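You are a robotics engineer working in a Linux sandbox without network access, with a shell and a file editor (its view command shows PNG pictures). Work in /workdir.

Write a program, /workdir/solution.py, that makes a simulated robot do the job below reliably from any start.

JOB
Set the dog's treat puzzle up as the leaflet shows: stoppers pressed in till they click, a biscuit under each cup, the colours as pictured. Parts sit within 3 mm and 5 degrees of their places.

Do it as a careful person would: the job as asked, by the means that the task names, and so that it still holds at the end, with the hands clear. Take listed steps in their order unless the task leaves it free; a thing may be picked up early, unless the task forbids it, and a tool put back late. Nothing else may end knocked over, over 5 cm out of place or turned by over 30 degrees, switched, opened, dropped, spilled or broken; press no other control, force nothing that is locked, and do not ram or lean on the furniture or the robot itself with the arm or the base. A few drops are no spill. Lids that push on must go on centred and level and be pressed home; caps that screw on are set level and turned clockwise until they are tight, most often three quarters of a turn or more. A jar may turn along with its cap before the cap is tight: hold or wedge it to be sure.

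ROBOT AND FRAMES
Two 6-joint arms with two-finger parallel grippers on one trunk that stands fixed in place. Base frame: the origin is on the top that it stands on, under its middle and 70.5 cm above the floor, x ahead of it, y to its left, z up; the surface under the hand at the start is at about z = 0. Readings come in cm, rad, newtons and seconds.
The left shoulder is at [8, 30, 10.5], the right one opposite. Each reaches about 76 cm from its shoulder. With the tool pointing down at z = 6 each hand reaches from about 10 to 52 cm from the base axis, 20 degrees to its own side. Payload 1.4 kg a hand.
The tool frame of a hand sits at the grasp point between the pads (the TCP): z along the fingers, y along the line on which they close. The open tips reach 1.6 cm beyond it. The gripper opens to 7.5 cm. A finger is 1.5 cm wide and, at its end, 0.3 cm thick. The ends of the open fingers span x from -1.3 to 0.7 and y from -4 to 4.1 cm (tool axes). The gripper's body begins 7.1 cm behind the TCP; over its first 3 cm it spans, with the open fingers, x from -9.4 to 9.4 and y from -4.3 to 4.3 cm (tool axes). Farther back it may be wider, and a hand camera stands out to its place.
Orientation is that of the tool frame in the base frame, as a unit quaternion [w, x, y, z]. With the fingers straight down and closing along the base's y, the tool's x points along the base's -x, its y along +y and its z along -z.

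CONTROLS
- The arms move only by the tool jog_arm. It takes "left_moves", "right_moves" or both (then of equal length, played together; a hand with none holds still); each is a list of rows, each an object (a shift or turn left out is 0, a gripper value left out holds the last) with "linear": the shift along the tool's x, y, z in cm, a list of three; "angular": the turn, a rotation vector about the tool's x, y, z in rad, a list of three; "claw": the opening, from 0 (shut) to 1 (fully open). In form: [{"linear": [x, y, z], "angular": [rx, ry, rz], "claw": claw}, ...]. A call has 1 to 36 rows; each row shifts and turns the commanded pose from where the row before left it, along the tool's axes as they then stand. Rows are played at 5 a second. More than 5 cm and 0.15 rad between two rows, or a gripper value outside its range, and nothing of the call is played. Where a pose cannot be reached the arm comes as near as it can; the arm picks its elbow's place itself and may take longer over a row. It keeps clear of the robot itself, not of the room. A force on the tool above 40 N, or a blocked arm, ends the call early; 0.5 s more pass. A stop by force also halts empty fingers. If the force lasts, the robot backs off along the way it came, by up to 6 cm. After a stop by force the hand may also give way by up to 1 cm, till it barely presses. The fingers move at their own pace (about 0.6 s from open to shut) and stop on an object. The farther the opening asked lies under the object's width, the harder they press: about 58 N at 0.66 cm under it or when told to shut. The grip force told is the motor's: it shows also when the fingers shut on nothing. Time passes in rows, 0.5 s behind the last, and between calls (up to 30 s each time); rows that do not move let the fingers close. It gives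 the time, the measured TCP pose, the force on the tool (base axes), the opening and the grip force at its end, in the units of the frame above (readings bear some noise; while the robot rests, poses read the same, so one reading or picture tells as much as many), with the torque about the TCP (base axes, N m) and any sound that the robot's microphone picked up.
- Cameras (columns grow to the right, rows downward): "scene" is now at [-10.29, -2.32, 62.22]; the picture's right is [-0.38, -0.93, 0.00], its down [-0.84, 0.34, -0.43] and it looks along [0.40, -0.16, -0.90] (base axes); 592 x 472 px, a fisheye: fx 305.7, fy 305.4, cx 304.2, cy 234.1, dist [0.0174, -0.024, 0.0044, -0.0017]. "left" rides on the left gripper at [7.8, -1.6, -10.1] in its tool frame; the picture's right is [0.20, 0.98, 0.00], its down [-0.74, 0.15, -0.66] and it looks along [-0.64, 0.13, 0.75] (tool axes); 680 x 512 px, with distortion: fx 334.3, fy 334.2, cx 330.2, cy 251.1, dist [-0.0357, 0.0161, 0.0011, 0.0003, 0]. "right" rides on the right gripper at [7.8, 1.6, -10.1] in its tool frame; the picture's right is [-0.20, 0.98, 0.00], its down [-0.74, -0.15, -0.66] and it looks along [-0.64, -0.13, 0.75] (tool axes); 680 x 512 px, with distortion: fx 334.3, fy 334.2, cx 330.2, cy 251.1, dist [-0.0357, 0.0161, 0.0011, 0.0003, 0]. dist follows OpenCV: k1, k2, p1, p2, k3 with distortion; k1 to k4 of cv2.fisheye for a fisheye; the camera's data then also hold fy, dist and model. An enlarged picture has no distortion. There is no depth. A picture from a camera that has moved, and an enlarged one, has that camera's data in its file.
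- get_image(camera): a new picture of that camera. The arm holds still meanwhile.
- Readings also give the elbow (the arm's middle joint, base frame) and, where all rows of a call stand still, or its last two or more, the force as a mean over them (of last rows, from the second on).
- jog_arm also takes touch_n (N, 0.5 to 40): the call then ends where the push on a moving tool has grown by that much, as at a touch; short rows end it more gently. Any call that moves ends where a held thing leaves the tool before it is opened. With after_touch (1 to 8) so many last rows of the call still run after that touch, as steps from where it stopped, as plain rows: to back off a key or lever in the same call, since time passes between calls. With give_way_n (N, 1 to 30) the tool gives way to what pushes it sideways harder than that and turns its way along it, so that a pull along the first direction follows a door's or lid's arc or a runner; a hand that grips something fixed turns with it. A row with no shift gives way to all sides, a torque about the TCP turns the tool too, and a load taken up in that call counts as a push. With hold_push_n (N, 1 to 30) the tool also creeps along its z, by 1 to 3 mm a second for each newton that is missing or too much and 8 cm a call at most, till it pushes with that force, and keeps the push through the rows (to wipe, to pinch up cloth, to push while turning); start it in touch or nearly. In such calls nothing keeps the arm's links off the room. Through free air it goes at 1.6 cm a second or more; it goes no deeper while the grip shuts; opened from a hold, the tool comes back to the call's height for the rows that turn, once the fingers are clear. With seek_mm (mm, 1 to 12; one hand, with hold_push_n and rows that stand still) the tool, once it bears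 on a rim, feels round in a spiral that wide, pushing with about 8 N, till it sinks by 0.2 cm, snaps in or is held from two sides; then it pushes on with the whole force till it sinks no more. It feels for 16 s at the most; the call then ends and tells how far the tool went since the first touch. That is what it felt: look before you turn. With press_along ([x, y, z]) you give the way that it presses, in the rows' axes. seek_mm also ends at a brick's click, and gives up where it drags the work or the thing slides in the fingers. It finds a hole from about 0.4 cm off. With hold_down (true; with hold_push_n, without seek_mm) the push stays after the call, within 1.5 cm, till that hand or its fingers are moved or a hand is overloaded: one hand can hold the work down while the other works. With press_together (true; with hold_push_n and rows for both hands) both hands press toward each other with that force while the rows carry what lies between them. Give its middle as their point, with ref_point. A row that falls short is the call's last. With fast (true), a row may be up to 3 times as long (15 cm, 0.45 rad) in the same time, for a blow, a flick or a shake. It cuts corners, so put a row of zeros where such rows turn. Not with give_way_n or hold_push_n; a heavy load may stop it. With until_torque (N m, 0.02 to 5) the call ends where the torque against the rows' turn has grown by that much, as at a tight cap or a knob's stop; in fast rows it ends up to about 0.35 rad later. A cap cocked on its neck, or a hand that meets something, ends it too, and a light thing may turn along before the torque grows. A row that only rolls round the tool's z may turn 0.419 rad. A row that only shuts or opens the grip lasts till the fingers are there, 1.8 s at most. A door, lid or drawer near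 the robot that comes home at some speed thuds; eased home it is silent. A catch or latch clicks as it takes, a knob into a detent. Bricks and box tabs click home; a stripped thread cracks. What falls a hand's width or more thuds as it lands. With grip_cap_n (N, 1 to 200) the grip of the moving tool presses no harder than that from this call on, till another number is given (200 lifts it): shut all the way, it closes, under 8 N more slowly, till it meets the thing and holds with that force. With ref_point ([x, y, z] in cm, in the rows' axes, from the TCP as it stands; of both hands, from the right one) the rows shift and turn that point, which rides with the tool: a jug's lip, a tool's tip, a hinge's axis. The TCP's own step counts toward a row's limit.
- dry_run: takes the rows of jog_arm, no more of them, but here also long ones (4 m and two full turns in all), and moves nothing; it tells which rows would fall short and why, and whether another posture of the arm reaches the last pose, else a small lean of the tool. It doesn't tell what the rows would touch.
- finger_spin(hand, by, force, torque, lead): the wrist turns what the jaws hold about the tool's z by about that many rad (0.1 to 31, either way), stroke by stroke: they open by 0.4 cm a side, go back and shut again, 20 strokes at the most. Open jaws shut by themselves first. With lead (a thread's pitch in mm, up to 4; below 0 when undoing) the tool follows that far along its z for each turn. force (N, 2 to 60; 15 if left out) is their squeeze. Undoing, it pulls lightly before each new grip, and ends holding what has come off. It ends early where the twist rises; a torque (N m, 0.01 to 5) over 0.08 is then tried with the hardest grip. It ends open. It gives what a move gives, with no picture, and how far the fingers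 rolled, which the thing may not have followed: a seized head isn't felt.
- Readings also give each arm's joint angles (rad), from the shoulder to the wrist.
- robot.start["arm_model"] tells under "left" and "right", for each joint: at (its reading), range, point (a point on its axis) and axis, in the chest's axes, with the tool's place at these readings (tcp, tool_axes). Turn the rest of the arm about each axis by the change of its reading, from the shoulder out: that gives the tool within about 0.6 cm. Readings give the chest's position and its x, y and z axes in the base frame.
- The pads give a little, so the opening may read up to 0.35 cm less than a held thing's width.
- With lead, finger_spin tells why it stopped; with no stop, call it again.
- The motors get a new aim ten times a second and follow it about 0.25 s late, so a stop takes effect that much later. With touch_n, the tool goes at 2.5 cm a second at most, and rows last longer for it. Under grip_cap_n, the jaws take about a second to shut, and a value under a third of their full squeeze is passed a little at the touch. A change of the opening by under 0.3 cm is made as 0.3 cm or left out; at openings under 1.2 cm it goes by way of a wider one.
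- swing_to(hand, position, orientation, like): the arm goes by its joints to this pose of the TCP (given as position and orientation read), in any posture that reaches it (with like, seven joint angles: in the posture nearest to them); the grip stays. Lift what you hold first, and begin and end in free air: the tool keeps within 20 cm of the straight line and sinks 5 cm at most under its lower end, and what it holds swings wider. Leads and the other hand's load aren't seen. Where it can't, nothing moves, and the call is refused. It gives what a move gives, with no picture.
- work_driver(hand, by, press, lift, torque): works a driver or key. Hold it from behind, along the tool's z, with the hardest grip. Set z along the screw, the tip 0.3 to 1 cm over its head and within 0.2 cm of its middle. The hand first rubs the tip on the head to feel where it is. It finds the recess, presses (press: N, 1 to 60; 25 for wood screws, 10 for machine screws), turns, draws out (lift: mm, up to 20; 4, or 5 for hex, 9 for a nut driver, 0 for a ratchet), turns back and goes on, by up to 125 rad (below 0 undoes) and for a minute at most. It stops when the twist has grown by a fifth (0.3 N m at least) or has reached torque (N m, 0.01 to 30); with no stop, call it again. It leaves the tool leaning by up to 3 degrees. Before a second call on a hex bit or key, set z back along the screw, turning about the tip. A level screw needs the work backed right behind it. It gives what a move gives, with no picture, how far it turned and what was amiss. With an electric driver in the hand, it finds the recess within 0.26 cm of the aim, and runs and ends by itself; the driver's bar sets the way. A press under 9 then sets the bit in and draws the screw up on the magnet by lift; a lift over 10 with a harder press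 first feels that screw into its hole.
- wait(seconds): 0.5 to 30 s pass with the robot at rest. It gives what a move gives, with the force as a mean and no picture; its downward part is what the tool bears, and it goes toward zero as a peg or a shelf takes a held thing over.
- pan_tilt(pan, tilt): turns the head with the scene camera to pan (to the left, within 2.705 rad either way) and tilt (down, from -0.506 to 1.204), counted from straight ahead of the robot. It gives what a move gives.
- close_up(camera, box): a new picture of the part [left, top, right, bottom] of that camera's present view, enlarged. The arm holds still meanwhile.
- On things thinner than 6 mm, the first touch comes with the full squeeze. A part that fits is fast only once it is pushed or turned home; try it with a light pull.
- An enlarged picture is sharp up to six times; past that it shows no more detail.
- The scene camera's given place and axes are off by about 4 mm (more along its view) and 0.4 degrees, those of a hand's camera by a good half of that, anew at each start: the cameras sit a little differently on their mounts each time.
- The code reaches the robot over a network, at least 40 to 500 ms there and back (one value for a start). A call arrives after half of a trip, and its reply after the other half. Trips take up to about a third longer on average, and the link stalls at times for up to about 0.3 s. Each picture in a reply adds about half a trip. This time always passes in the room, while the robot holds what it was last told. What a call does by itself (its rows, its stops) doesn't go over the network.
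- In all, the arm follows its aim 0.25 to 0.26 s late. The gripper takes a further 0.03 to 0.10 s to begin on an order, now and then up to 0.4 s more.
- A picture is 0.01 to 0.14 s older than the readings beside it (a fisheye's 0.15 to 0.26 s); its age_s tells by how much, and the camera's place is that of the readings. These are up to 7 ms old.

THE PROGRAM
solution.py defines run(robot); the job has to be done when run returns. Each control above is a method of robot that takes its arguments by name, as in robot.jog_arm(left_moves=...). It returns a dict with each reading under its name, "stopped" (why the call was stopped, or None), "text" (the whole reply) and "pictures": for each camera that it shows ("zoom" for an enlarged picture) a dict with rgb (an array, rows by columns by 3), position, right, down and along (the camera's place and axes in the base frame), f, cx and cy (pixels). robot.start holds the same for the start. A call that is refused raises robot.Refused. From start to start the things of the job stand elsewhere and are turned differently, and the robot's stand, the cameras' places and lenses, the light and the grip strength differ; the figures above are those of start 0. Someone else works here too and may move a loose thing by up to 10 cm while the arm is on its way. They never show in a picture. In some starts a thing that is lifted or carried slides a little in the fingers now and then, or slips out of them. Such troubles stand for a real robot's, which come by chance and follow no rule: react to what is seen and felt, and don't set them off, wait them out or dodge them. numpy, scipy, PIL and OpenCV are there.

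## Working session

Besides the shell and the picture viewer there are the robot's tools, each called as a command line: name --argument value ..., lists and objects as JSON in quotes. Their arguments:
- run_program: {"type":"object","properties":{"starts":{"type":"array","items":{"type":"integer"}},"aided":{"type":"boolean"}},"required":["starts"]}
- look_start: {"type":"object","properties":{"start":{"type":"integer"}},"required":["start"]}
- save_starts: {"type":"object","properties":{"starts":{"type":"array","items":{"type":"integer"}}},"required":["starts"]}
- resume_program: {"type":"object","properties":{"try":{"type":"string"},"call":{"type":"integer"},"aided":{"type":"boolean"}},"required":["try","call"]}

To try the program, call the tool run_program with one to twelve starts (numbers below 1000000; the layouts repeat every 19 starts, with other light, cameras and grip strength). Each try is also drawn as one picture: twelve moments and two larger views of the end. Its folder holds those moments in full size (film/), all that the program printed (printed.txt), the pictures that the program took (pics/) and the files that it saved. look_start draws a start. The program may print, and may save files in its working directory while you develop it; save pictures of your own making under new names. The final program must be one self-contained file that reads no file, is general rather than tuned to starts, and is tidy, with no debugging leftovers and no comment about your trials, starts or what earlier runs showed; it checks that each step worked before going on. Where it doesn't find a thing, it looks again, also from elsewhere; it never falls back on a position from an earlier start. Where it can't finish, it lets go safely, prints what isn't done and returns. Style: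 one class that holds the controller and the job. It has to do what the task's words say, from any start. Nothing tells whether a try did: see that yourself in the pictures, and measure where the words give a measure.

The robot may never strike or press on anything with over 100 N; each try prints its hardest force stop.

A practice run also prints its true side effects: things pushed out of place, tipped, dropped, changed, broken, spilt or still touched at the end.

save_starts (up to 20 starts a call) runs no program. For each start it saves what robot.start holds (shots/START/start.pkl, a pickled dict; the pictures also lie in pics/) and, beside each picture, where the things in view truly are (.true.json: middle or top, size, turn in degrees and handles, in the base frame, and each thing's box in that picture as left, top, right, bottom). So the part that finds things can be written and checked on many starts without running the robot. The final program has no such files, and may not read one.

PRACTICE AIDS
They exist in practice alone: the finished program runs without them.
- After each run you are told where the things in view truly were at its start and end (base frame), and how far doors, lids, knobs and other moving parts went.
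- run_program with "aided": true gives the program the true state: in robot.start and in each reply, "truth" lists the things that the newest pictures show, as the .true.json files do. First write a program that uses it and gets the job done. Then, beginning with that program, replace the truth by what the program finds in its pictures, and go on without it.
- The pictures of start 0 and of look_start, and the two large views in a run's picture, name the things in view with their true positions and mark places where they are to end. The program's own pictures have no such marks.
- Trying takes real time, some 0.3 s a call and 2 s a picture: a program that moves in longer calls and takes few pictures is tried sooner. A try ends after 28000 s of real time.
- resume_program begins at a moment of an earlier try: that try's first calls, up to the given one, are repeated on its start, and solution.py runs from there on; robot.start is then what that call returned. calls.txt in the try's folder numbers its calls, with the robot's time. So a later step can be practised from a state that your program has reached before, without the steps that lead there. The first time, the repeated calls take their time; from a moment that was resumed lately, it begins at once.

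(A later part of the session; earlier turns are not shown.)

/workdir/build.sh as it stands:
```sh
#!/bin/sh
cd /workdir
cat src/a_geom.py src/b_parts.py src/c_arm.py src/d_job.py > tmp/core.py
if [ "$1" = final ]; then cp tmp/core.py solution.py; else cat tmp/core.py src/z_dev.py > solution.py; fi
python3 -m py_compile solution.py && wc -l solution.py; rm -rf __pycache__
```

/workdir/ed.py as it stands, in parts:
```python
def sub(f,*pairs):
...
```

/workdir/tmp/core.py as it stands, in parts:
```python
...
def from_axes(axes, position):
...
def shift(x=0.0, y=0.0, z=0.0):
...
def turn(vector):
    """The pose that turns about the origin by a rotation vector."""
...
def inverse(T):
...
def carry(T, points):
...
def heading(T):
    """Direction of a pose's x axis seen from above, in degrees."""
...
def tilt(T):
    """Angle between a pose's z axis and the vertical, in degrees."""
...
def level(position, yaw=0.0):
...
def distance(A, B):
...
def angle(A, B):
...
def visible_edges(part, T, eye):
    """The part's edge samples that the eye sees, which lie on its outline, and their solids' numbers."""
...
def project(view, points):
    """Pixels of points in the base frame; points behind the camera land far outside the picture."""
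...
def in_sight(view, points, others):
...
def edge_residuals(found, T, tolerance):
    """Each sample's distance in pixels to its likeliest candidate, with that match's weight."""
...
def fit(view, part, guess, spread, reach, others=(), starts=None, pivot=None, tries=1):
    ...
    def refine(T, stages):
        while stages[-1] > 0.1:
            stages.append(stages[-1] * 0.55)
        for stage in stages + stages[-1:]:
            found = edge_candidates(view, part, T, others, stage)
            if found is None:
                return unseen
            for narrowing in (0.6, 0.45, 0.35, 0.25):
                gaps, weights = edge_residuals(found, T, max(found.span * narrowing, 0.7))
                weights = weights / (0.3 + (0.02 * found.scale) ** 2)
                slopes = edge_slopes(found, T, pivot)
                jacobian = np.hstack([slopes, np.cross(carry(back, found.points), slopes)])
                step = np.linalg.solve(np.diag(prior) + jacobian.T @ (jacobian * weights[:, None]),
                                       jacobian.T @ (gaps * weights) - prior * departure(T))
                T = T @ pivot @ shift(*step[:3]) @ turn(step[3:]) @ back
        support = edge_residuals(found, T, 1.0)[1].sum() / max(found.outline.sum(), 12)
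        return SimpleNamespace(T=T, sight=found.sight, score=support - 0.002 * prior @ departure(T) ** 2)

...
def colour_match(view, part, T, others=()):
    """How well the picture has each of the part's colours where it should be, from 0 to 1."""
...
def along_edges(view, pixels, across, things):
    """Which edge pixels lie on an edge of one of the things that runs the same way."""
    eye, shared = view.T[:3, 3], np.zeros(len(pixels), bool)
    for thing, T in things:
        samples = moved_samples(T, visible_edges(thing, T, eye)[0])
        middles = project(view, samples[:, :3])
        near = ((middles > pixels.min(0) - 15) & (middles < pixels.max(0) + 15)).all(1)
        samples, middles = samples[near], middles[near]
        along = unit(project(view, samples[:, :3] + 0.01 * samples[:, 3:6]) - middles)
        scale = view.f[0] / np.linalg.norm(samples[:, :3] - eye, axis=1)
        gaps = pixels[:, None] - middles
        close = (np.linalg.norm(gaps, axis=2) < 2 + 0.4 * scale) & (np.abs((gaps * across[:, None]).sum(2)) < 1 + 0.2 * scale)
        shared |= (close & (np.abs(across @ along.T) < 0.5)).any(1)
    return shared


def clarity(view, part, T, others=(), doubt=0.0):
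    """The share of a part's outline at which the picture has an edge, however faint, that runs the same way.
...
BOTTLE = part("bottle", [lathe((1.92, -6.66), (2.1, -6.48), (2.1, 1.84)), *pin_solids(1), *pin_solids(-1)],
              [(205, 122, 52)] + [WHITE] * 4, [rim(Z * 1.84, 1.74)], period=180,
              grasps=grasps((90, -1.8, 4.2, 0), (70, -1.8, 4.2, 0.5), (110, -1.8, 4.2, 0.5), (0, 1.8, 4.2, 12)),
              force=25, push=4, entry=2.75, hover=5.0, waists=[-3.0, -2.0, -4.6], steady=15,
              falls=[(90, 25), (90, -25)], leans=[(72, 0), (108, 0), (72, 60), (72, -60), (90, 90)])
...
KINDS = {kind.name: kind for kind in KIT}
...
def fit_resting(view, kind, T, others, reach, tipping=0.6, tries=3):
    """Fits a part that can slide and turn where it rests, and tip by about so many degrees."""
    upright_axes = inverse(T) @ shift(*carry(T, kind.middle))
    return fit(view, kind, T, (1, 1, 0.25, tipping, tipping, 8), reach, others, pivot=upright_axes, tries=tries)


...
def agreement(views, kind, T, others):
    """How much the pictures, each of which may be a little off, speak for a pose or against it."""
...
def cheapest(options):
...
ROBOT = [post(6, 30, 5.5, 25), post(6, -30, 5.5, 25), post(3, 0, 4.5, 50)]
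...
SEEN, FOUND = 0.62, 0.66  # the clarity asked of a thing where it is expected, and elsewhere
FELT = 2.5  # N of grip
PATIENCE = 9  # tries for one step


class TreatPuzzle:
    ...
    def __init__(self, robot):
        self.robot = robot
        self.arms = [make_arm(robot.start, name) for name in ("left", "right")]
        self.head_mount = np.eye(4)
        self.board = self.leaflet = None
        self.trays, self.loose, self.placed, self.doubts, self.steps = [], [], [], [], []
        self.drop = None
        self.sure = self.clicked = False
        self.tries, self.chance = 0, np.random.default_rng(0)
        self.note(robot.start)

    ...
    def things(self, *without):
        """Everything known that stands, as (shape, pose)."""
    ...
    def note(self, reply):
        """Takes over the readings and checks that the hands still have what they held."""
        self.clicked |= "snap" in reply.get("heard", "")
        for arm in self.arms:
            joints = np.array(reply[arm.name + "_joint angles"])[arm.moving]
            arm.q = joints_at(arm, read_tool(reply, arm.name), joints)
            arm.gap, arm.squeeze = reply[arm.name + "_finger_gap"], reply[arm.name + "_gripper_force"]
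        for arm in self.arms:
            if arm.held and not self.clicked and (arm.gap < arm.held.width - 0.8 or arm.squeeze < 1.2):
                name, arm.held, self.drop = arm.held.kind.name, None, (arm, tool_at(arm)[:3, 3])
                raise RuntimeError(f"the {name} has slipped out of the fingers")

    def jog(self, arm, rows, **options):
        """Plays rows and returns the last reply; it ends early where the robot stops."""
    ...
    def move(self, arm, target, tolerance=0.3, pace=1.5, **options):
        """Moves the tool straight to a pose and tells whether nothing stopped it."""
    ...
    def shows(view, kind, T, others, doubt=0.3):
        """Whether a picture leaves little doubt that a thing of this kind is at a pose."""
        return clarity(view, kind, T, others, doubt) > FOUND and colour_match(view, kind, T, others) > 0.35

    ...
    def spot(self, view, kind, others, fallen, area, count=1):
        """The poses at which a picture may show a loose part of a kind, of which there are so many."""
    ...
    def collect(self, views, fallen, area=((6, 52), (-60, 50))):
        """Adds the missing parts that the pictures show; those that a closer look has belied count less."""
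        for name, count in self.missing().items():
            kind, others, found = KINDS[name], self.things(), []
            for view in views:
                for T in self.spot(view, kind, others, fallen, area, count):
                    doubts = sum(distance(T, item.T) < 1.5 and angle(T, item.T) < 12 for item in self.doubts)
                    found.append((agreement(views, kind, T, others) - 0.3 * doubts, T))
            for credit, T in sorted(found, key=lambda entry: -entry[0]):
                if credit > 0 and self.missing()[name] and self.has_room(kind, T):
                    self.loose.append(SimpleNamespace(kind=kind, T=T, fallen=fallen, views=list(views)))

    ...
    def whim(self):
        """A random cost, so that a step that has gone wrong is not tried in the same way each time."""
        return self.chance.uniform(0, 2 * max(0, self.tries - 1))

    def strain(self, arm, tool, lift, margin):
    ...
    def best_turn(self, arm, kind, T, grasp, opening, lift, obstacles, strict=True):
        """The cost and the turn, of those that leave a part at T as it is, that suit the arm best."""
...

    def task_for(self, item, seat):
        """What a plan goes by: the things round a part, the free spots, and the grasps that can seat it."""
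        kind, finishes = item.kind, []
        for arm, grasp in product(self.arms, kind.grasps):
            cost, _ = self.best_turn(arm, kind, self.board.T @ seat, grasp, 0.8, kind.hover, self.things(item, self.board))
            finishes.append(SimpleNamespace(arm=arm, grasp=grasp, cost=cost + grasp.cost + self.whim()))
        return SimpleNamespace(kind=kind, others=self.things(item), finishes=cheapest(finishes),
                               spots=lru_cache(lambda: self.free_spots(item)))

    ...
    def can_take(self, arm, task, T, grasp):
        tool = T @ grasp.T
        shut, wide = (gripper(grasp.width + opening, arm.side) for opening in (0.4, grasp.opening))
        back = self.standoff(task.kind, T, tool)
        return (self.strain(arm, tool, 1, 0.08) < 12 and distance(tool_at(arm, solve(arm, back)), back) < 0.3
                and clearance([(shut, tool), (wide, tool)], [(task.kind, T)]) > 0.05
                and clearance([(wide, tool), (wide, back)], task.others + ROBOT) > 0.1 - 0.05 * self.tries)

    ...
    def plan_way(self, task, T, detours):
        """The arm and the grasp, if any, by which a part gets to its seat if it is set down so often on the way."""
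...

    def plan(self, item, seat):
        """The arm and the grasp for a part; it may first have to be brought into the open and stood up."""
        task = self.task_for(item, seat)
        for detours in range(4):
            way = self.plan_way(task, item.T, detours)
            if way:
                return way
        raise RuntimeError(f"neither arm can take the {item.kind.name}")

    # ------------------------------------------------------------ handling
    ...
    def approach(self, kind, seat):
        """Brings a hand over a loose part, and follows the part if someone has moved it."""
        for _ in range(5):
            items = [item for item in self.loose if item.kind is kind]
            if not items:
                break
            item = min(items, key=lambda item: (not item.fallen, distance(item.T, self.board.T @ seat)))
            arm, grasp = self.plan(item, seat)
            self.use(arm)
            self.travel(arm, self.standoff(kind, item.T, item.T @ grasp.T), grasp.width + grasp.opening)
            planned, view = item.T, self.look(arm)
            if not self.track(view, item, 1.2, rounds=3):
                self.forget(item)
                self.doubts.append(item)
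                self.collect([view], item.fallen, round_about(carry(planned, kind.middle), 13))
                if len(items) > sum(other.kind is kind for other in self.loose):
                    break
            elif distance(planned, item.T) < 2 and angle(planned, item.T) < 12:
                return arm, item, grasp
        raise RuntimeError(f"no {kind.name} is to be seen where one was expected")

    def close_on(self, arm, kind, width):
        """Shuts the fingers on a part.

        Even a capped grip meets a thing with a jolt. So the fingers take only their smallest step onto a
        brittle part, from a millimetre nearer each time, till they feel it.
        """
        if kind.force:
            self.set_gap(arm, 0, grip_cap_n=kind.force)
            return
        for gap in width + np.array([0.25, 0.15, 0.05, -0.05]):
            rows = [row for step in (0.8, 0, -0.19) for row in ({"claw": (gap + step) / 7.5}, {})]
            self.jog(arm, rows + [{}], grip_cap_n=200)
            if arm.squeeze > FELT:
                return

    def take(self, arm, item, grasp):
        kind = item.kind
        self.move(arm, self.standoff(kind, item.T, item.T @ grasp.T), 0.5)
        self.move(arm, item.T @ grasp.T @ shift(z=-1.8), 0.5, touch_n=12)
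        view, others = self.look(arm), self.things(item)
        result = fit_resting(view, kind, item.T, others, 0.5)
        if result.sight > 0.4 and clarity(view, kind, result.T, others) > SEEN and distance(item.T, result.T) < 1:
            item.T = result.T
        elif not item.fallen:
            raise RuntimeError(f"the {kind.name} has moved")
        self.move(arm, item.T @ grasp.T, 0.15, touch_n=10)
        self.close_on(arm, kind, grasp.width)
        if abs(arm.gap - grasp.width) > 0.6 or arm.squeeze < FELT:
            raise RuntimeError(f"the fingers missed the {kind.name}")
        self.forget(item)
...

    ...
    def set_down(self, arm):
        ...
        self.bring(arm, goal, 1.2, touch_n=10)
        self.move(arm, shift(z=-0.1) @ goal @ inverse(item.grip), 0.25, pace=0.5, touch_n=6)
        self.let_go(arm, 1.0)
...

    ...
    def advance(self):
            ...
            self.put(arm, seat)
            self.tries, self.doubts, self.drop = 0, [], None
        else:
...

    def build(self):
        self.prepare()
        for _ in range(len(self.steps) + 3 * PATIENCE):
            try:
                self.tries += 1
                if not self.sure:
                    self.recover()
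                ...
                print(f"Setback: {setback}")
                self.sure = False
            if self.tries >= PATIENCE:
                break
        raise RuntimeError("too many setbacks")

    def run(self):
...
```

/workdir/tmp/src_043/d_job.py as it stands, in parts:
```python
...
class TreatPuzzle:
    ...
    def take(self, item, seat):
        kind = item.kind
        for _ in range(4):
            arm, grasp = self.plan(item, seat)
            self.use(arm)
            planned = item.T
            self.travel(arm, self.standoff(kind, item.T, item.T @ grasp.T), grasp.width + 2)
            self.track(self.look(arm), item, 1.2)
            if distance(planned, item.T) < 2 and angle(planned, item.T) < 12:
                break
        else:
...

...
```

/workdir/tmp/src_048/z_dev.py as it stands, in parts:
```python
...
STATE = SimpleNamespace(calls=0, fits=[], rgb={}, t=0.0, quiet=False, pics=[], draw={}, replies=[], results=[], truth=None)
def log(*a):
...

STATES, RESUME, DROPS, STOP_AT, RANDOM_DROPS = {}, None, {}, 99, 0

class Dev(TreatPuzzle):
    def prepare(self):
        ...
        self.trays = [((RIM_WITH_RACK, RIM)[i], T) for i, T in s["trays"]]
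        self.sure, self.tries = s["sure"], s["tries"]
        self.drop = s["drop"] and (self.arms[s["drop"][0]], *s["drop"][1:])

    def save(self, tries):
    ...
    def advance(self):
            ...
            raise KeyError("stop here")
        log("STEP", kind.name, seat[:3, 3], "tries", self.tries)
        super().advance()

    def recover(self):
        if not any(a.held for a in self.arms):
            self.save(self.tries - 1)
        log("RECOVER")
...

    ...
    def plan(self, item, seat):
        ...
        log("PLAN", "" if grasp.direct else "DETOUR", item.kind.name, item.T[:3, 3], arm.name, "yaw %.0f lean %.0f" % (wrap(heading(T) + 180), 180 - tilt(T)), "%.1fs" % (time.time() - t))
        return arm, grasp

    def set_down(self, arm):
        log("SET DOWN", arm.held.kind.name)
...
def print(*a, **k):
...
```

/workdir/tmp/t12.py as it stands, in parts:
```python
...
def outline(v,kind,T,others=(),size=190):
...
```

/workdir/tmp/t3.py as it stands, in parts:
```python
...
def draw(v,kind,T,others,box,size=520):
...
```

```bash
cd /workdir && python3 - <<'EOF'
from ed import *
sub('src/a_geom.py',
('''        support = edge_residuals(found, T, 1.0)[1].sum() / max(found.outline.sum(), 12)
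''','''        T = from_axes(T[:3, :3].T, T[:3, 3])
        support = edge_residuals(found, T, 1.0)[1].sum() / max(found.outline.sum(), 12)
'''),
('''        close = (np.linalg.norm(gaps, axis=2) < 2 + 0.4 * scale) & (np.abs((gaps * across[:, None]).sum(2)) < 1 + 0.2 * scale)
''','''        close = np.linalg.norm(gaps, axis=2) < 2 + 0.4 * scale
        close &= np.abs((gaps * across[:, None]).sum(2)) < 1 + 0.2 * scale
'''))
sub('src/b_parts.py',
('''    upright_axes = inverse(T) @ shift(*carry(T, kind.middle))
''','''    upright_axes = from_axes(T[:3, :3], kind.middle)
'''))
sub('src/d_job.py',
('''FELT = 2.5  # N of grip
PATIENCE = 9  # tries for one step
''','''FELT, HELD = 2.5, 1.2  # N of grip
PATIENCE = 9  # setbacks in one step
'''),
('arm.squeeze < 1.2):','arm.squeeze < HELD):'),
('colour_match(view, kind, T, others) > 0.35','colour_match(view, kind, T, others) > 0.47'),
('''            kind, others, found = KINDS[name], self.things(), []
            for view in views:
                for T in self.spot(view, kind, others, fallen, area, count):
                    doubts = sum(distance(T, item.T) < 1.5 and angle(T, item.T) < 12 for item in self.doubts)
                    found.append((agreement(views, kind, T, others) - 0.3 * doubts, T))
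''','''            kind, others, found = KINDS[name], self.things(), []
            for view in views:
                for T in self.spot(view, kind, others, fallen, area, count):
                    doubts = sum(1 + (angle(T, item.T) < 12) for item in self.doubts if distance(T, item.T) < 1.5)
                    found.append((agreement(views, kind, T, others) - 0.15 * doubts, T))
'''),
('''        return self.chance.uniform(0, 2 * max(0, self.tries - 1))
''','''        return self.chance.uniform(0, 2 * self.setbacks)
'''),
('self.tries, self.chance = 0, np.random.default_rng(0)','self.setbacks, self.chance = 0, np.random.default_rng(0)'),
('''    def task_for(self, item, seat):
        """What a plan goes by: the things round a part, the free spots, and the grasps that can seat it."""
''','''    def task_for(self, item, seat, margin=0.1):
        """What a plan goes by: the things round a part, the margin to them, free spots, and grasps that can seat it."""
'''),
('''            cost, _ = self.best_turn(arm, kind, self.board.T @ seat, grasp, 0.8, kind.hover, self.things(item, self.board))
''','''            cost, _ = self.best_turn(arm, kind, goal, grasp, 0.8, kind.hover, self.things(item, self.board))
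'''),
('''        kind, finishes = item.kind, []
''','''        kind, goal, finishes = item.kind, self.board.T @ seat, []
'''),
('''others=self.things(item), finishes=cheapest(finishes),''','''others=self.things(item), margin=margin, finishes=cheapest(finishes),'''),
('task.others + ROBOT) > 0.1 - 0.05 * self.tries)','task.others + ROBOT) > task.margin)'),
('''    def plan(self, item, seat):
        """The arm and the grasp for a part; it may first have to be brought into the open and stood up."""
        task = self.task_for(item, seat)
        for detours in range(4):
            way = self.plan_way(task, item.T, detours)
            if way:
                return way
        raise RuntimeError(f"neither arm can take the {item.kind.name}")
''','''    def plan(self, items, seat):
        """One of the parts, with the arm and the grasp for it; it may first have to be freed and stood up."""
        items = sorted(items, key=lambda item: (not item.fallen, distance(item.T, self.board.T @ seat)))
        for margin, item in product((0.1, -0.1, -0.3), items):
            task = self.task_for(item, seat, margin)
            for detours in range(4):
                way = self.plan_way(task, item.T, detours)
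                if way:
                    return item, *way
        raise RuntimeError(f"neither arm can take the {items[0].kind.name}")
'''),
('''            item = min(items, key=lambda item: (not item.fallen, distance(item.T, self.board.T @ seat)))
            arm, grasp = self.plan(item, seat)
''','''            item, arm, grasp = self.plan(items, seat)
'''),
('''        Even a capped grip meets a thing with a jolt. So the fingers take only their smallest step onto a
        brittle part, from a millimetre nearer each time, till they feel it.
''','''        Even a capped grip meets a thing with a jolt. So the fingers take only their smallest step onto a
        brittle part, aimed a millimetre past where they last got to, till they feel it.
'''),
('''        for gap in width + np.array([0.25, 0.15, 0.05, -0.05]):
            rows = [row for step in (0.8, 0, -0.19) for row in ({"claw": (gap + step) / 7.5}, {})]
            self.jog(arm, rows + [{}], grip_cap_n=200)
            if arm.squeeze > FELT:
                return
''','''        for _ in range(4):
            rows = [row for spare in (1.1, 0.3, 0) for row in ({"claw": (width + spare) / 7.5}, {})]
            self.jog(arm, rows + [{}], grip_cap_n=200)
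            if arm.squeeze > FELT:
                return
            width = round(arm.gap - 0.08, 1)
'''),
('''        if abs(arm.gap - grasp.width) > 0.6 or arm.squeeze < FELT:
            raise''','''        if abs(arm.gap - grasp.width) > 0.6 or arm.squeeze < HELD:
            self.doubts.append(item)
            raise'''),
('self.move(arm, shift(z=-0.1) @ goal','self.move(arm, shift(z=-0.35) @ goal'),
('self.tries, self.doubts, self.drop = 0, [], None','self.setbacks, self.doubts, self.drop = 0, [], None'),
('''        for _ in range(len(self.steps) + 3 * PATIENCE):
            try:
                self.tries += 1
''','''        for _ in range(len(self.steps) + 5 * PATIENCE):
            try:
'''),
('''                self.sure = False
            if self.tries >= PATIENCE:
                break
''','''                self.sure = False
                self.setbacks += 1
                if self.setbacks == PATIENCE:
                    break
'''),
)
sub('src/z_dev.py',
('self.sure, self.tries = s["sure"], s["tries"]','self.sure, self.setbacks = s["sure"], s["tries"]'),
('"tries", self.tries)','"setbacks", self.setbacks)'),
('self.save(self.tries - 1)','self.save(self.setbacks)'),
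('''    def plan(self, item, seat):
        t = time.time()
        arm, grasp = super().plan(item, seat)
''','''    def spot(self, *a, **k):
        was, STATE.quiet = STATE.quiet, True
        try:
            return super().spot(*a, **k)
        finally:
            STATE.quiet = was

    def collect(self, views, *a, **k):
        was, STATE.quiet, n = STATE.quiet, True, len(self.loose)
        try:
            super().collect(views, *a, **k)
        finally:
            STATE.quiet = was
        for item in self.loose[n:]:
            for v in views:
                mark(v, item, self.things(item))

    def track(self, view, item, *a, **k):
        was, STATE.quiet = STATE.quiet, True
        try:
            r = super().track(view, item, *a, **k)
        finally:
            STATE.quiet = was
        if r or item.fallen:
            mark(view, item, self.things(item))
        return r

    def plan(self, items, seat):
        t = time.time()
        item, arm, grasp = super().plan(items, seat)
'''),
('''        return arm, grasp

    def set_down''','''        return item, arm, grasp

    def set_down'''),
('''STATES, RESUME,''','''def mark(v, item, others):
    s, o, _ = visible_edges(item.kind, item.T, v.T[:3, 3])
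    k = in_sight(v, carry(item.T, s[:, :3]), others); s, o = s[k], o[k]
    if len(s) > 3:
        share = clarity(v, item.kind, item.T, others)
        STATE.draw.setdefault(v.n, []).append((project(v, carry(item.T, s[:, :3])).astype(np.float32), o, share))
        log("  seen", item.kind.name, "in", v.n, "clear %.2f col %.2f" % (share, colour_match(v, item.kind, item.T, others)), carry(item.T, item.kind.middle), "yaw %.0f tilt %.0f" % (heading(item.T), tilt(item.T)))


STATES, RESUME,'''),
)
EOF
grep -n "tries" src/d_job.py | grep -v "tries=" ; ./build.sh; python3 - <<'EOF'
import sys; sys.path.insert(0,'/workdir/tmp')
from core import *
T=level((3,4,5),33)@turn([.3,.2,.9])
print(np.abs(from_axes(T[:3,:3],BOTTLE.middle)-inverse(T)@shift(*carry(T,BOTTLE.middle))).max())
EOF
awk 'length>120{print FILENAME": "FNR}' src/[a-d]*.py
```

```text
2012 solution.py
8.881784197001252e-16
```

```bash
cd /workdir && ./build.sh && echo "RANDOM_DROPS=1" >> solution.py && rm -rf tmp/src_050 && cp -r src tmp/src_050
```

```text
2012 solution.py
```

run_program --starts '[4,7,15,10,1,12]'

```text
start 4: the program ran to its end; ended at 2537 s after 648 calls; force stops 0; side effects: tp biscuit0 broken; picture: runs/050_start4/film.png
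truly, at the start (base frame, cm): puzzle board middle [30.2, -5.7, 1.2], turned -92.0 degrees; puzzle upright middle [36.5, -28.7, 7.6], turned -93.0 degrees; puzzle upright middle [36.1, -36.2, 7.6], turned -93.0 degrees; puzzle upright middle [35.7, -43.7, 7.6], turned -93.0 degrees; treat bottle middle [26.4, -29.4, 4.7], turned -93.0 degrees; dog biscuit middle [25.8, 40.7, 1.3], turned -93.0 degrees; hiding cup middle [36.8, 31.2, 3.3], turned -93.0 degrees; dog biscuit middle [25.5, 34.5, 1.3], turned -93.0 degrees; hiding cup middle [36.5, 22.9, 3.3], turned -93.0 degrees; dog biscuit middle [25.2, 28.3, 1.3], turned -93.0 degrees; hiding cup middle [37.2, 39.5, 3.3], turned -93.0 degrees; bottle stopper middle [23.2, 20.8, 1.4], turned -93.0 degrees; bottle stopper middle [30.2, 17.9, 1.4], turned -93.0 degrees; treat tray middle [30.7, 28.9, 0.6], turned -93.0 degrees; upright tray middle [30.9, -35.9, 1.0], turned -93.0 degrees; treat puzzle leaflet middle [54.0, 23.0, 13.3], turned -90.0 degrees
truly, at the end (base frame, cm): puzzle board middle [30.2, -5.5, 1.2], turned -92.0 degrees; puzzle upright middle [35.5, 2.5, 8.0], turned -93.0 degrees; puzzle upright middle [35.2, -5.7, 8.0], turned -92.0 degrees; puzzle upright middle [34.9, -14.0, 8.0], turned -92.0 degrees; treat bottle middle [35.4, -1.6, 10.8], turned -92.0 degrees; treat bottle middle [35.1, -10.0, 10.8], turned 88.0 degrees; dog biscuit middle [630.0, 1004.8, -6069.6], turned 86.0 degrees; hiding cup middle [36.8, 31.2, 3.3], turned -93.0 degrees; dog biscuit middle [25.2, -5.5, 2.4], turned 147.0 degrees; hiding cup middle [36.5, 22.9, 3.3], turned -93.0 degrees; dog biscuit middle [24.9, -13.8, 2.4], turned -134.0 degrees; hiding cup middle [24.5, -0.3, 4.5], turned 130.0 degrees;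 bottle stopper middle [35.1, -10.0, 15.3], turned 179.0 degrees; bottle stopper middle [35.4, -1.6, 15.3], turned -106.0 degrees; coffee mill crank middle [29.0, -73.7, 19.8], turned to -0.0 degrees (shut 0.0, open 360.0); coffee mill drawer middle [26.8, -67.0, 3.2], slid to 0.0 (shut 0.0, open 7.5)
truly, parts that move: coffee mill crank turns from 0 (shut) to 360 (open) degrees: 0 at the start, 0 to 0 on the way, -0 at the end; coffee mill drawer slides from 0 (shut) to 75 (open) mm: 0 at the start, 0 to 0 on the way, 0 at the end
Setback: the bottle has slipped out of the fingers
Setback: the stopper has slipped out of the fingers
Setback: the biscuit has slipped out of the fingers
Setback: the blue cup has slipped out of the fingers
Setback: a biscuit is no longer in its place
Setback: the biscuit has slipped out of the fingers
Setback: no biscuit is to be seen where one was expected
Setback: the fingers missed the biscuit
Setback: no biscuit is to be seen where one was expected
Setback: no biscuit is to be seen where one was expected
Setback: no biscuit is to be seen where one was expected
Setback: no biscuit is to be seen where one was expected
Setback: the right arm was stopped on its way
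Given up: too many setbacks. Not in place: biscuit, blue cup, yellow cup, red cup.
calls 648 real 5140 s, cpu 1993 s

start 7: the program ran to its end; ended at 3361 s after 711 calls; force stops 0; side effects: tp biscuit0 broken; tp biscuit1 broken; picture: runs/050_start7/film.png
truly, at the start (base frame, cm): puzzle board middle [30.3, -13.0, 1.2], turned -94.0 degrees; puzzle upright middle [36.7, -37.8, 7.6], turned -91.0 degrees; puzzle upright middle [36.6, -45.3, 7.6], turned -91.0 degrees; puzzle upright middle [36.4, -52.8, 7.6], turned -91.0 degrees; treat bottle middle [26.7, -38.9, 4.7], turned -91.0 degrees; treat bottle middle [26.4, -51.3, 4.7], turned -91.0 degrees; dog biscuit middle [25.5, 31.3, 1.3], turned -90.0 degrees; hiding cup middle [37.0, 22.3, 3.3], turned -90.0 degrees; dog biscuit middle [25.5, 25.1, 1.3], turned -90.0 degrees; hiding cup middle [36.9, 14.0, 3.3], turned -90.0 degrees; dog biscuit middle [25.4, 18.9, 1.3], turned -90.0 degrees; hiding cup middle [37.0, 30.6, 3.3], turned -90.0 degrees; bottle stopper middle [23.7, 11.3, 1.4], turned -90.0 degrees; bottle stopper middle [30.9, 8.8, 1.4], turned -90.0 degrees; upright tray middle [31.4, -45.2, 1.0], turned -91.0 degrees; treat tray middle [31.0, 19.8, 0.6], turned -90.0 degrees
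truly, at the end (base frame, cm): puzzle board middle [30.3, -13.0, 1.2], turned -94.0 degrees; puzzle upright middle [35.8, -5.1, 8.0], turned -94.0 degrees; puzzle upright middle [35.3, -13.3, 8.0], turned -94.0 degrees; puzzle upright middle [34.8, -21.6, 8.0], turned -94.0 degrees; treat bottle middle [35.6, -9.1, 10.8], turned 86.0 degrees; treat bottle middle [35.1, -17.4, 10.8], turned -93.0 degrees; dog biscuit middle [630.0, 995.0, -6069.6], turned -90.0 degrees; hiding cup middle [37.0, 22.3, 3.3], turned -90.0 degrees; dog biscuit middle [730.0, 995.0, -6069.6], turned -90.0 degrees; hiding cup middle [36.9, 14.0, 3.3], turned -90.0 degrees; dog biscuit middle [24.9, -20.9, 2.4], turned -142.0 degrees; hiding cup middle [37.0, 30.6, 3.3], turned -90.0 degrees; bottle stopper middle [35.0, -17.4, 15.3], turned 100.0 degrees; bottle stopper middle [35.6, -9.1, 15.3], turned -113.0 degrees; coffee mill crank middle [29.0, -83.7, 19.8], turned to 0.0 degrees (shut 0.0, open 360.0); coffee mill drawer middle [26.8, -77.0, 3.2], slid to 0.0 (shut 0.0, open 7.5)
truly, parts that move: coffee mill crank turns from 0 (shut) to 360 (open) degrees: 0 at the start, 0 to 0 on the way, 0 at the end; coffee mill drawer slides from 0 (shut) to 75 (open) mm: 0 at the start, 0 to 0 on the way, 0 at the end
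Setback: the bottle has slipped out of the fingers
Setback: the stopper has slipped out of the fingers
Setback: the fingers missed the biscuit
Setback: the fingers missed the biscuit
Setback: the fingers missed the biscuit
Setback: no biscuit is to be seen where one was expected
Setback: the fingers missed the biscuit
Setback: no biscuit is to be seen where one was expected
Setback: the fingers missed the biscuit
Setback: no biscuit is to be seen where one was expected
Setback: no biscuit is to be seen where one was expected
Given up: too many setbacks. Not in place: biscuit, biscuit, blue cup, yellow cup, red cup.
calls 711 real 5069 s, cpu 1527 s

start 15: the program ran to its end; ended at 1915 s after 659 calls; force stops 0; side effects: none; picture: runs/050_start15/film.png
truly, at the start (base frame, cm): puzzle board middle [31.5, -10.5, 1.2], turned -91.0 degrees; puzzle upright middle [35.4, -33.5, 7.6], turned -87.0 degrees; puzzle upright middle [35.7, -41.0, 7.6], turned -87.0 degrees; puzzle upright middle [36.1, -48.5, 7.6], turned -87.0 degrees; treat bottle middle [25.4, -35.3, 4.7], turned -87.0 degrees; dog biscuit middle [25.8, 36.1, 1.3], turned -92.0 degrees; hiding cup middle [37.0, 26.7, 3.3], turned -92.0 degrees; dog biscuit middle [25.6, 29.9, 1.3], turned -92.0 degrees; hiding cup middle [36.8, 18.4, 3.3], turned -92.0 degrees; dog biscuit middle [25.4, 23.7, 1.3], turned -92.0 degrees; hiding cup middle [37.3, 35.0, 3.3], turned -92.0 degrees; bottle stopper middle [23.5, 16.1, 1.4], turned -92.0 degrees; bottle stopper middle [30.6, 13.4, 1.4], turned -92.0 degrees; treat tray middle [31.0, 24.4, 0.6], turned -92.0 degrees; upright tray middle [30.5, -41.2, 1.0], turned -87.0 degrees; treat puzzle leaflet middle [54.0, 18.0, 13.3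], turned -90.0 degrees
truly, at the end (base frame, cm): puzzle board middle [31.5, -10.5, 1.2], turned -91.0 degrees; puzzle upright middle [36.6, -2.3, 8.0], turned -91.0 degrees; puzzle upright middle [36.5, -10.6, 8.0], turned -91.0 degrees; puzzle upright middle [36.4, -18.9, 8.0], turned -91.0 degrees; treat bottle middle [36.6, -6.4, 10.8], turned 89.0 degrees; treat bottle middle [36.5, -14.6, 10.8], turned -91.0 degrees; hiding cup middle [26.6, -2.0, 4.7], turned -105.0 degrees; hiding cup middle [26.4, -10.4, 4.7], turned -149.0 degrees; dog biscuit middle [26.6, -2.1, 2.4], turned -54.0 degrees; hiding cup middle [26.4, -18.8, 4.7], turned -176.0 degrees; bottle stopper middle [36.5, -14.6, 15.3], turned -23.0 degrees; bottle stopper middle [36.6, -6.4, 15.3], turned -167.0 degrees; coffee mill crank middle [29.0, -78.7, 19.8], turned to 0.0 degrees (shut 0.0, open 360.0); coffee mill drawer middle [26.8, -72.0, 3.2], slid to 0.0 (shut 0.0, open 7.5); coffee mill middle [29.0, -72.0, 8.3], turned -90.0 degrees; mug middle [24.4, -88.1, 4.6], turned 150.0 degrees
truly, parts that move: coffee mill crank turns from 0 (shut) to 360 (open) degrees: 0 at the start, 0 to 0 on the way, 0 at the end; coffee mill drawer slides from 0 (shut) to 75 (open) mm: 0 at the start, 0 to 0 on the way, 0 at the end
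Setback: the bottle has slipped out of the fingers
Setback: the stopper has slipped out of the fingers
Setback: the biscuit has slipped out of the fingers
Setback: the biscuit is not seen in the fingers
Setback: the red cup has slipped out of the fingers
The puzzle is set up.
calls 659 real 3176 s, cpu 802 s

start 10: the program ran to its end; ended at 2716 s after 576 calls; force stops 0; side effects: none; picture: runs/050_start10/film.png
truly, at the start (base frame, cm): puzzle board middle [30.5, -9.6, 1.2], turned -91.0 degrees; puzzle upright middle [36.9, -32.7, 7.6], turned -90.0 degrees; puzzle upright middle [36.9, -40.2, 7.6], turned -90.0 degrees; puzzle upright middle [36.9, -47.7, 7.6], turned -90.0 degrees; treat bottle middle [26.9, -34.0, 4.7], turned -90.0 degrees; treat bottle middle [26.9, -46.4, 4.7], turned -90.0 degrees; dog biscuit middle [26.2, 33.7, 1.3], turned -90.0 degrees; hiding cup middle [37.7, 24.7, 3.3], turned -90.0 degrees; dog biscuit middle [26.2, 27.5, 1.3], turned -90.0 degrees; hiding cup middle [37.7, 16.4, 3.3], turned -90.0 degrees; dog biscuit middle [26.2, 21.3, 1.3], turned -90.0 degrees; hiding cup middle [37.7, 33.0, 3.3], turned -90.0 degrees; bottle stopper middle [24.5, 13.7, 1.4], turned -90.0 degrees; bottle stopper middle [31.7, 11.2, 1.4], turned -90.0 degrees; treat tray middle [31.7, 22.2, 0.6], turned -90.0 degrees; upright tray middle [31.7, -40.2, 1.0], turned -90.0 degrees
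truly, at the end (base frame, cm): puzzle board middle [30.5, -9.6, 1.2], turned -91.0 degrees; puzzle upright middle [35.6, -1.4, 8.0], turned 89.0 degrees; puzzle upright middle [35.5, -9.8, 8.0], turned -91.0 degrees; puzzle upright middle [35.3, -18.0, 8.0], turned -91.0 degrees; treat bottle middle [35.6, -5.5, 10.8], turned 88.0 degrees; treat bottle middle [35.4, -13.9, 10.8], turned 89.0 degrees; dog biscuit middle [26.2, 33.7, 1.3], turned -90.0 degrees; hiding cup middle [37.7, 24.7, 3.3], turned -90.0 degrees; dog biscuit middle [26.2, 27.5, 1.3], turned -90.0 degrees; hiding cup middle [37.7, 16.4, 3.3], turned -90.0 degrees; dog biscuit middle [26.2, 21.3, 1.3], turned -90.0 degrees; hiding cup middle [37.7, 33.0, 3.3], turned -90.0 degrees; bottle stopper middle [35.6, -10.1, 16.1], turned -41.0 degrees; bottle stopper middle [35.6, -5.5, 15.3], turned -109.0 degrees; coffee mill crank middle [29.0, -78.7, 19.8], turned to 0.0 degrees (shut 0.0, open 360.0); coffee mill drawer middle [26.8, -72.0, 3.2], slid to 0.0 (shut 0.0, open 7.5)
truly, parts that move: coffee mill crank turns from 0 (shut) to 360 (open) degrees: 0 at the start, 0 to 0 on the way, 0 at the end; coffee mill drawer slides from 0 (shut) to 75 (open) mm: 0 at the start, 0 to 0 on the way, 0 at the end
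Setback: the upright has slipped out of the fingers
Setback: the stopper has slipped out of the fingers
Setback: no stopper is to be seen where one was expected
Setback: no stopper is to be seen where one was expected
Setback: no stopper is to be seen where one was expected
Setback: the fingers missed the stopper
Setback: no stopper is to be seen where one was expected
Setback: no stopper is to be seen where one was expected
Setback: no stopper is to be seen where one was expected
Setback: the fingers missed the stopper
Given up: too many setbacks. Not in place: stopper, biscuit, biscuit, biscuit, blue cup, yellow cup, red cup.
calls 576 real 4361 s, cpu 1308 s

start 1: the program ran to its end; ended at 3026 s after 688 calls; force stops 0; side effects: none; picture: runs/050_start1/film.png
truly, at the start (base frame, cm): puzzle board middle [28.3, -8.1, 1.2], turned -94.0 degrees; puzzle upright middle [36.3, -34.8, 7.6], turned -88.0 degrees; puzzle upright middle [36.4, -42.4, 7.6], turned -89.0 degrees; puzzle upright middle [36.6, -49.9, 7.6], turned -89.0 degrees; treat bottle middle [26.3, -36.3, 4.7], turned -89.0 degrees; dog biscuit middle [26.2, 35.1, 1.3], turned -91.0 degrees; hiding cup middle [37.5, 26.0, 3.3], turned -91.0 degrees; dog biscuit middle [26.1, 28.9, 1.3], turned -91.0 degrees; hiding cup middle [37.4, 17.7, 3.3], turned -91.0 degrees; dog biscuit middle [26.0, 22.7, 1.3], turned -91.0 degrees; hiding cup middle [37.7, 34.3, 3.3], turned -91.0 degrees; bottle stopper middle [24.2, 15.1, 1.4], turned -91.0 degrees; bottle stopper middle [31.4, 12.5, 1.4], turned -91.0 degrees; treat tray middle [31.5, 23.5, 0.6], turned -91.0 degrees; treat puzzle leaflet middle [54.0, 18.0, 13.3], turned -90.0 degrees; upright tray middle [31.2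, -42.5, 1.0], turned -89.0 degrees
truly, at the end (base frame, cm): puzzle board middle [28.3, -8.1, 1.2], turned -94.0 degrees; puzzle upright middle [33.8, -0.2, 8.0], turned -94.0 degrees; puzzle upright middle [33.2, -8.5, 8.0], turned 86.0 degrees; puzzle upright middle [32.7, -16.7, 8.0], turned -94.0 degrees; treat bottle middle [33.6, -4.4, 10.8], turned 86.0 degrees; treat bottle middle [33.0, -12.6, 10.8], turned 86.0 degrees; dog biscuit middle [26.2, 35.1, 1.3], turned -91.0 degrees; hiding cup middle [37.6, 25.6, 3.3], turned -96.0 degrees; dog biscuit middle [26.1, 28.9, 1.3], turned -91.0 degrees; hiding cup middle [37.4, 17.7, 3.3], turned -91.0 degrees; dog biscuit middle [26.0, 22.7, 1.3], turned -91.0 degrees; hiding cup middle [37.7, 34.3, 3.3], turned -91.0 degrees; bottle stopper middle [39.2, -15.9, 1.0], turned -55.0 degrees; bottle stopper middle [33.6, -4.4, 15.3], turned -90.0 degrees; coffee mill crank middle [29.0, -78.7, 19.8], turned to -0.0 degrees (shut 0.0, open 360.0); coffee mill drawer middle [26.8, -72.0, 3.2], slid to 0.0 (shut 0.0, open 7.5)
truly, parts that move: coffee mill crank turns from 0 (shut) to 360 (open) degrees: 0 at the start, 0 to 0 on the way, -0 at the end; coffee mill drawer slides from 0 (shut) to 75 (open) mm: 0 at the start, 0 to 0 on the way, 0 at the end
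Setback: the upright has slipped out of the fingers
Setback: the fingers missed the upright
Setback: the fingers missed the upright
Setback: the fingers missed the upright
Setback: the fingers missed the upright
Setback: no upright is to be seen where one was expected
Setback: the stopper has slipped out of the fingers
Setback: no stopper is to be seen where one was expected
Setback: a bottle is no longer in its place
Setback: no bottle is to be seen where one was expected
Setback: the fingers missed the stopper
Setback: no stopper is to be seen where one was expected
Setback: no stopper is to be seen where one was expected
Setback: no stopper is to be seen where one was expected
Setback: the fingers missed the stopper
Setback: the fingers missed the stopper
Setback: no stopper is to be seen where one was expected
Setback: no stopper is to be seen where one was expected
Setback: no stopper is to be seen where one was expected
Given up: too many setbacks. Not in place: stopper, biscuit, biscuit, biscuit, blue cup, yellow cup, red cup.
calls 688 real 6055 s, cpu 2379 s

start 12: the program ran to its end; ended at 2343 s after 538 calls; force stops 0; side effects: none; picture: runs/050_start12/film.png
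truly, at the start (base frame, cm): puzzle board middle [31.2, -7.9, 1.2], turned -91.0 degrees; puzzle upright middle [35.3, -34.7, 7.6], turned -87.0 degrees; puzzle upright middle [35.7, -42.2, 7.6], turned -87.0 degrees; puzzle upright middle [36.1, -49.7, 7.6], turned -87.0 degrees; treat bottle middle [25.4, -36.5, 4.7], turned -87.0 degrees; treat bottle middle [26.1, -48.9, 4.7], turned -87.0 degrees; dog biscuit middle [24.6, 35.2, 1.3], turned -92.0 degrees; hiding cup middle [35.8, 25.8, 3.3], turned -92.0 degrees; dog biscuit middle [24.4, 29.0, 1.3], turned -92.0 degrees; hiding cup middle [35.5, 17.5, 3.3], turned -92.0 degrees; dog biscuit middle [24.2, 22.8, 1.3], turned -92.0 degrees; hiding cup middle [36.1, 34.1, 3.3], turned -92.0 degrees; bottle stopper middle [22.3, 15.2, 1.4], turned -92.0 degrees; bottle stopper middle [29.4, 12.5, 1.4], turned -92.0 degrees; treat tray middle [29.7, 23.5, 0.6], turned -92.0 degrees; treat puzzle leaflet middle [54.0, 18.0, 13.3], turned -90.0 degrees
truly, at the end (base frame, cm): puzzle board middle [31.2, -7.9, 1.2], turned -91.0 degrees; puzzle upright middle [36.4, 0.3, 8.0], turned -91.0 degrees; puzzle upright middle [36.2, -8.0, 8.0], turned -91.0 degrees; puzzle upright middle [36.1, -16.3, 8.0], turned -92.0 degrees; treat bottle middle [36.4, -3.9, 10.8], turned 89.0 degrees; treat bottle middle [36.2, -12.2, 10.8], turned 89.0 degrees; dog biscuit middle [24.6, 35.2, 1.3], turned -92.0 degrees; hiding cup middle [35.8, 25.8, 3.3], turned -92.0 degrees; dog biscuit middle [24.4, 29.0, 1.3], turned -92.0 degrees; hiding cup middle [35.5, 17.5, 3.3], turned -92.0 degrees; dog biscuit middle [24.2, 22.8, 1.3], turned -92.0 degrees; hiding cup middle [36.1, 34.1, 3.3], turned -92.0 degrees; bottle stopper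 middle [37.0, -8.6, 16.0], turned -52.0 degrees; bottle stopper middle [36.4, -3.9, 15.3], turned -87.0 degrees; coffee mill crank middle [29.0, -78.7, 19.8], turned to 0.0 degrees (shut 0.0, open 360.0); coffee mill drawer middle [26.8, -72.0, 3.2], slid to 0.0 (shut 0.0, open 7.5)
truly, parts that move: coffee mill crank turns from 0 (shut) to 360 (open) degrees: 0 at the start, 0 to 0 on the way, 0 at the end; coffee mill drawer slides from 0 (shut) to 75 (open) mm: 0 at the start, 0 to 0 on the way, 0 at the end
Setback: the upright has slipped out of the fingers
Setback: the stopper has moved
Setback: the stopper has slipped out of the fingers
Setback: the fingers missed the stopper
Setback: no stopper is to be seen where one was expected
Setback: no stopper is to be seen where one was expected
Setback: no stopper is to be seen where one was expected
Setback: no stopper is to be seen where one was expected
Setback: no stopper is to be seen where one was expected
Setback: the fingers missed the stopper
Given up: too many setbacks. Not in place: stopper, biscuit, biscuit, biscuit, blue cup, yellow cup, red cup.
calls 538 real 4044 s, cpu 1237 s
```

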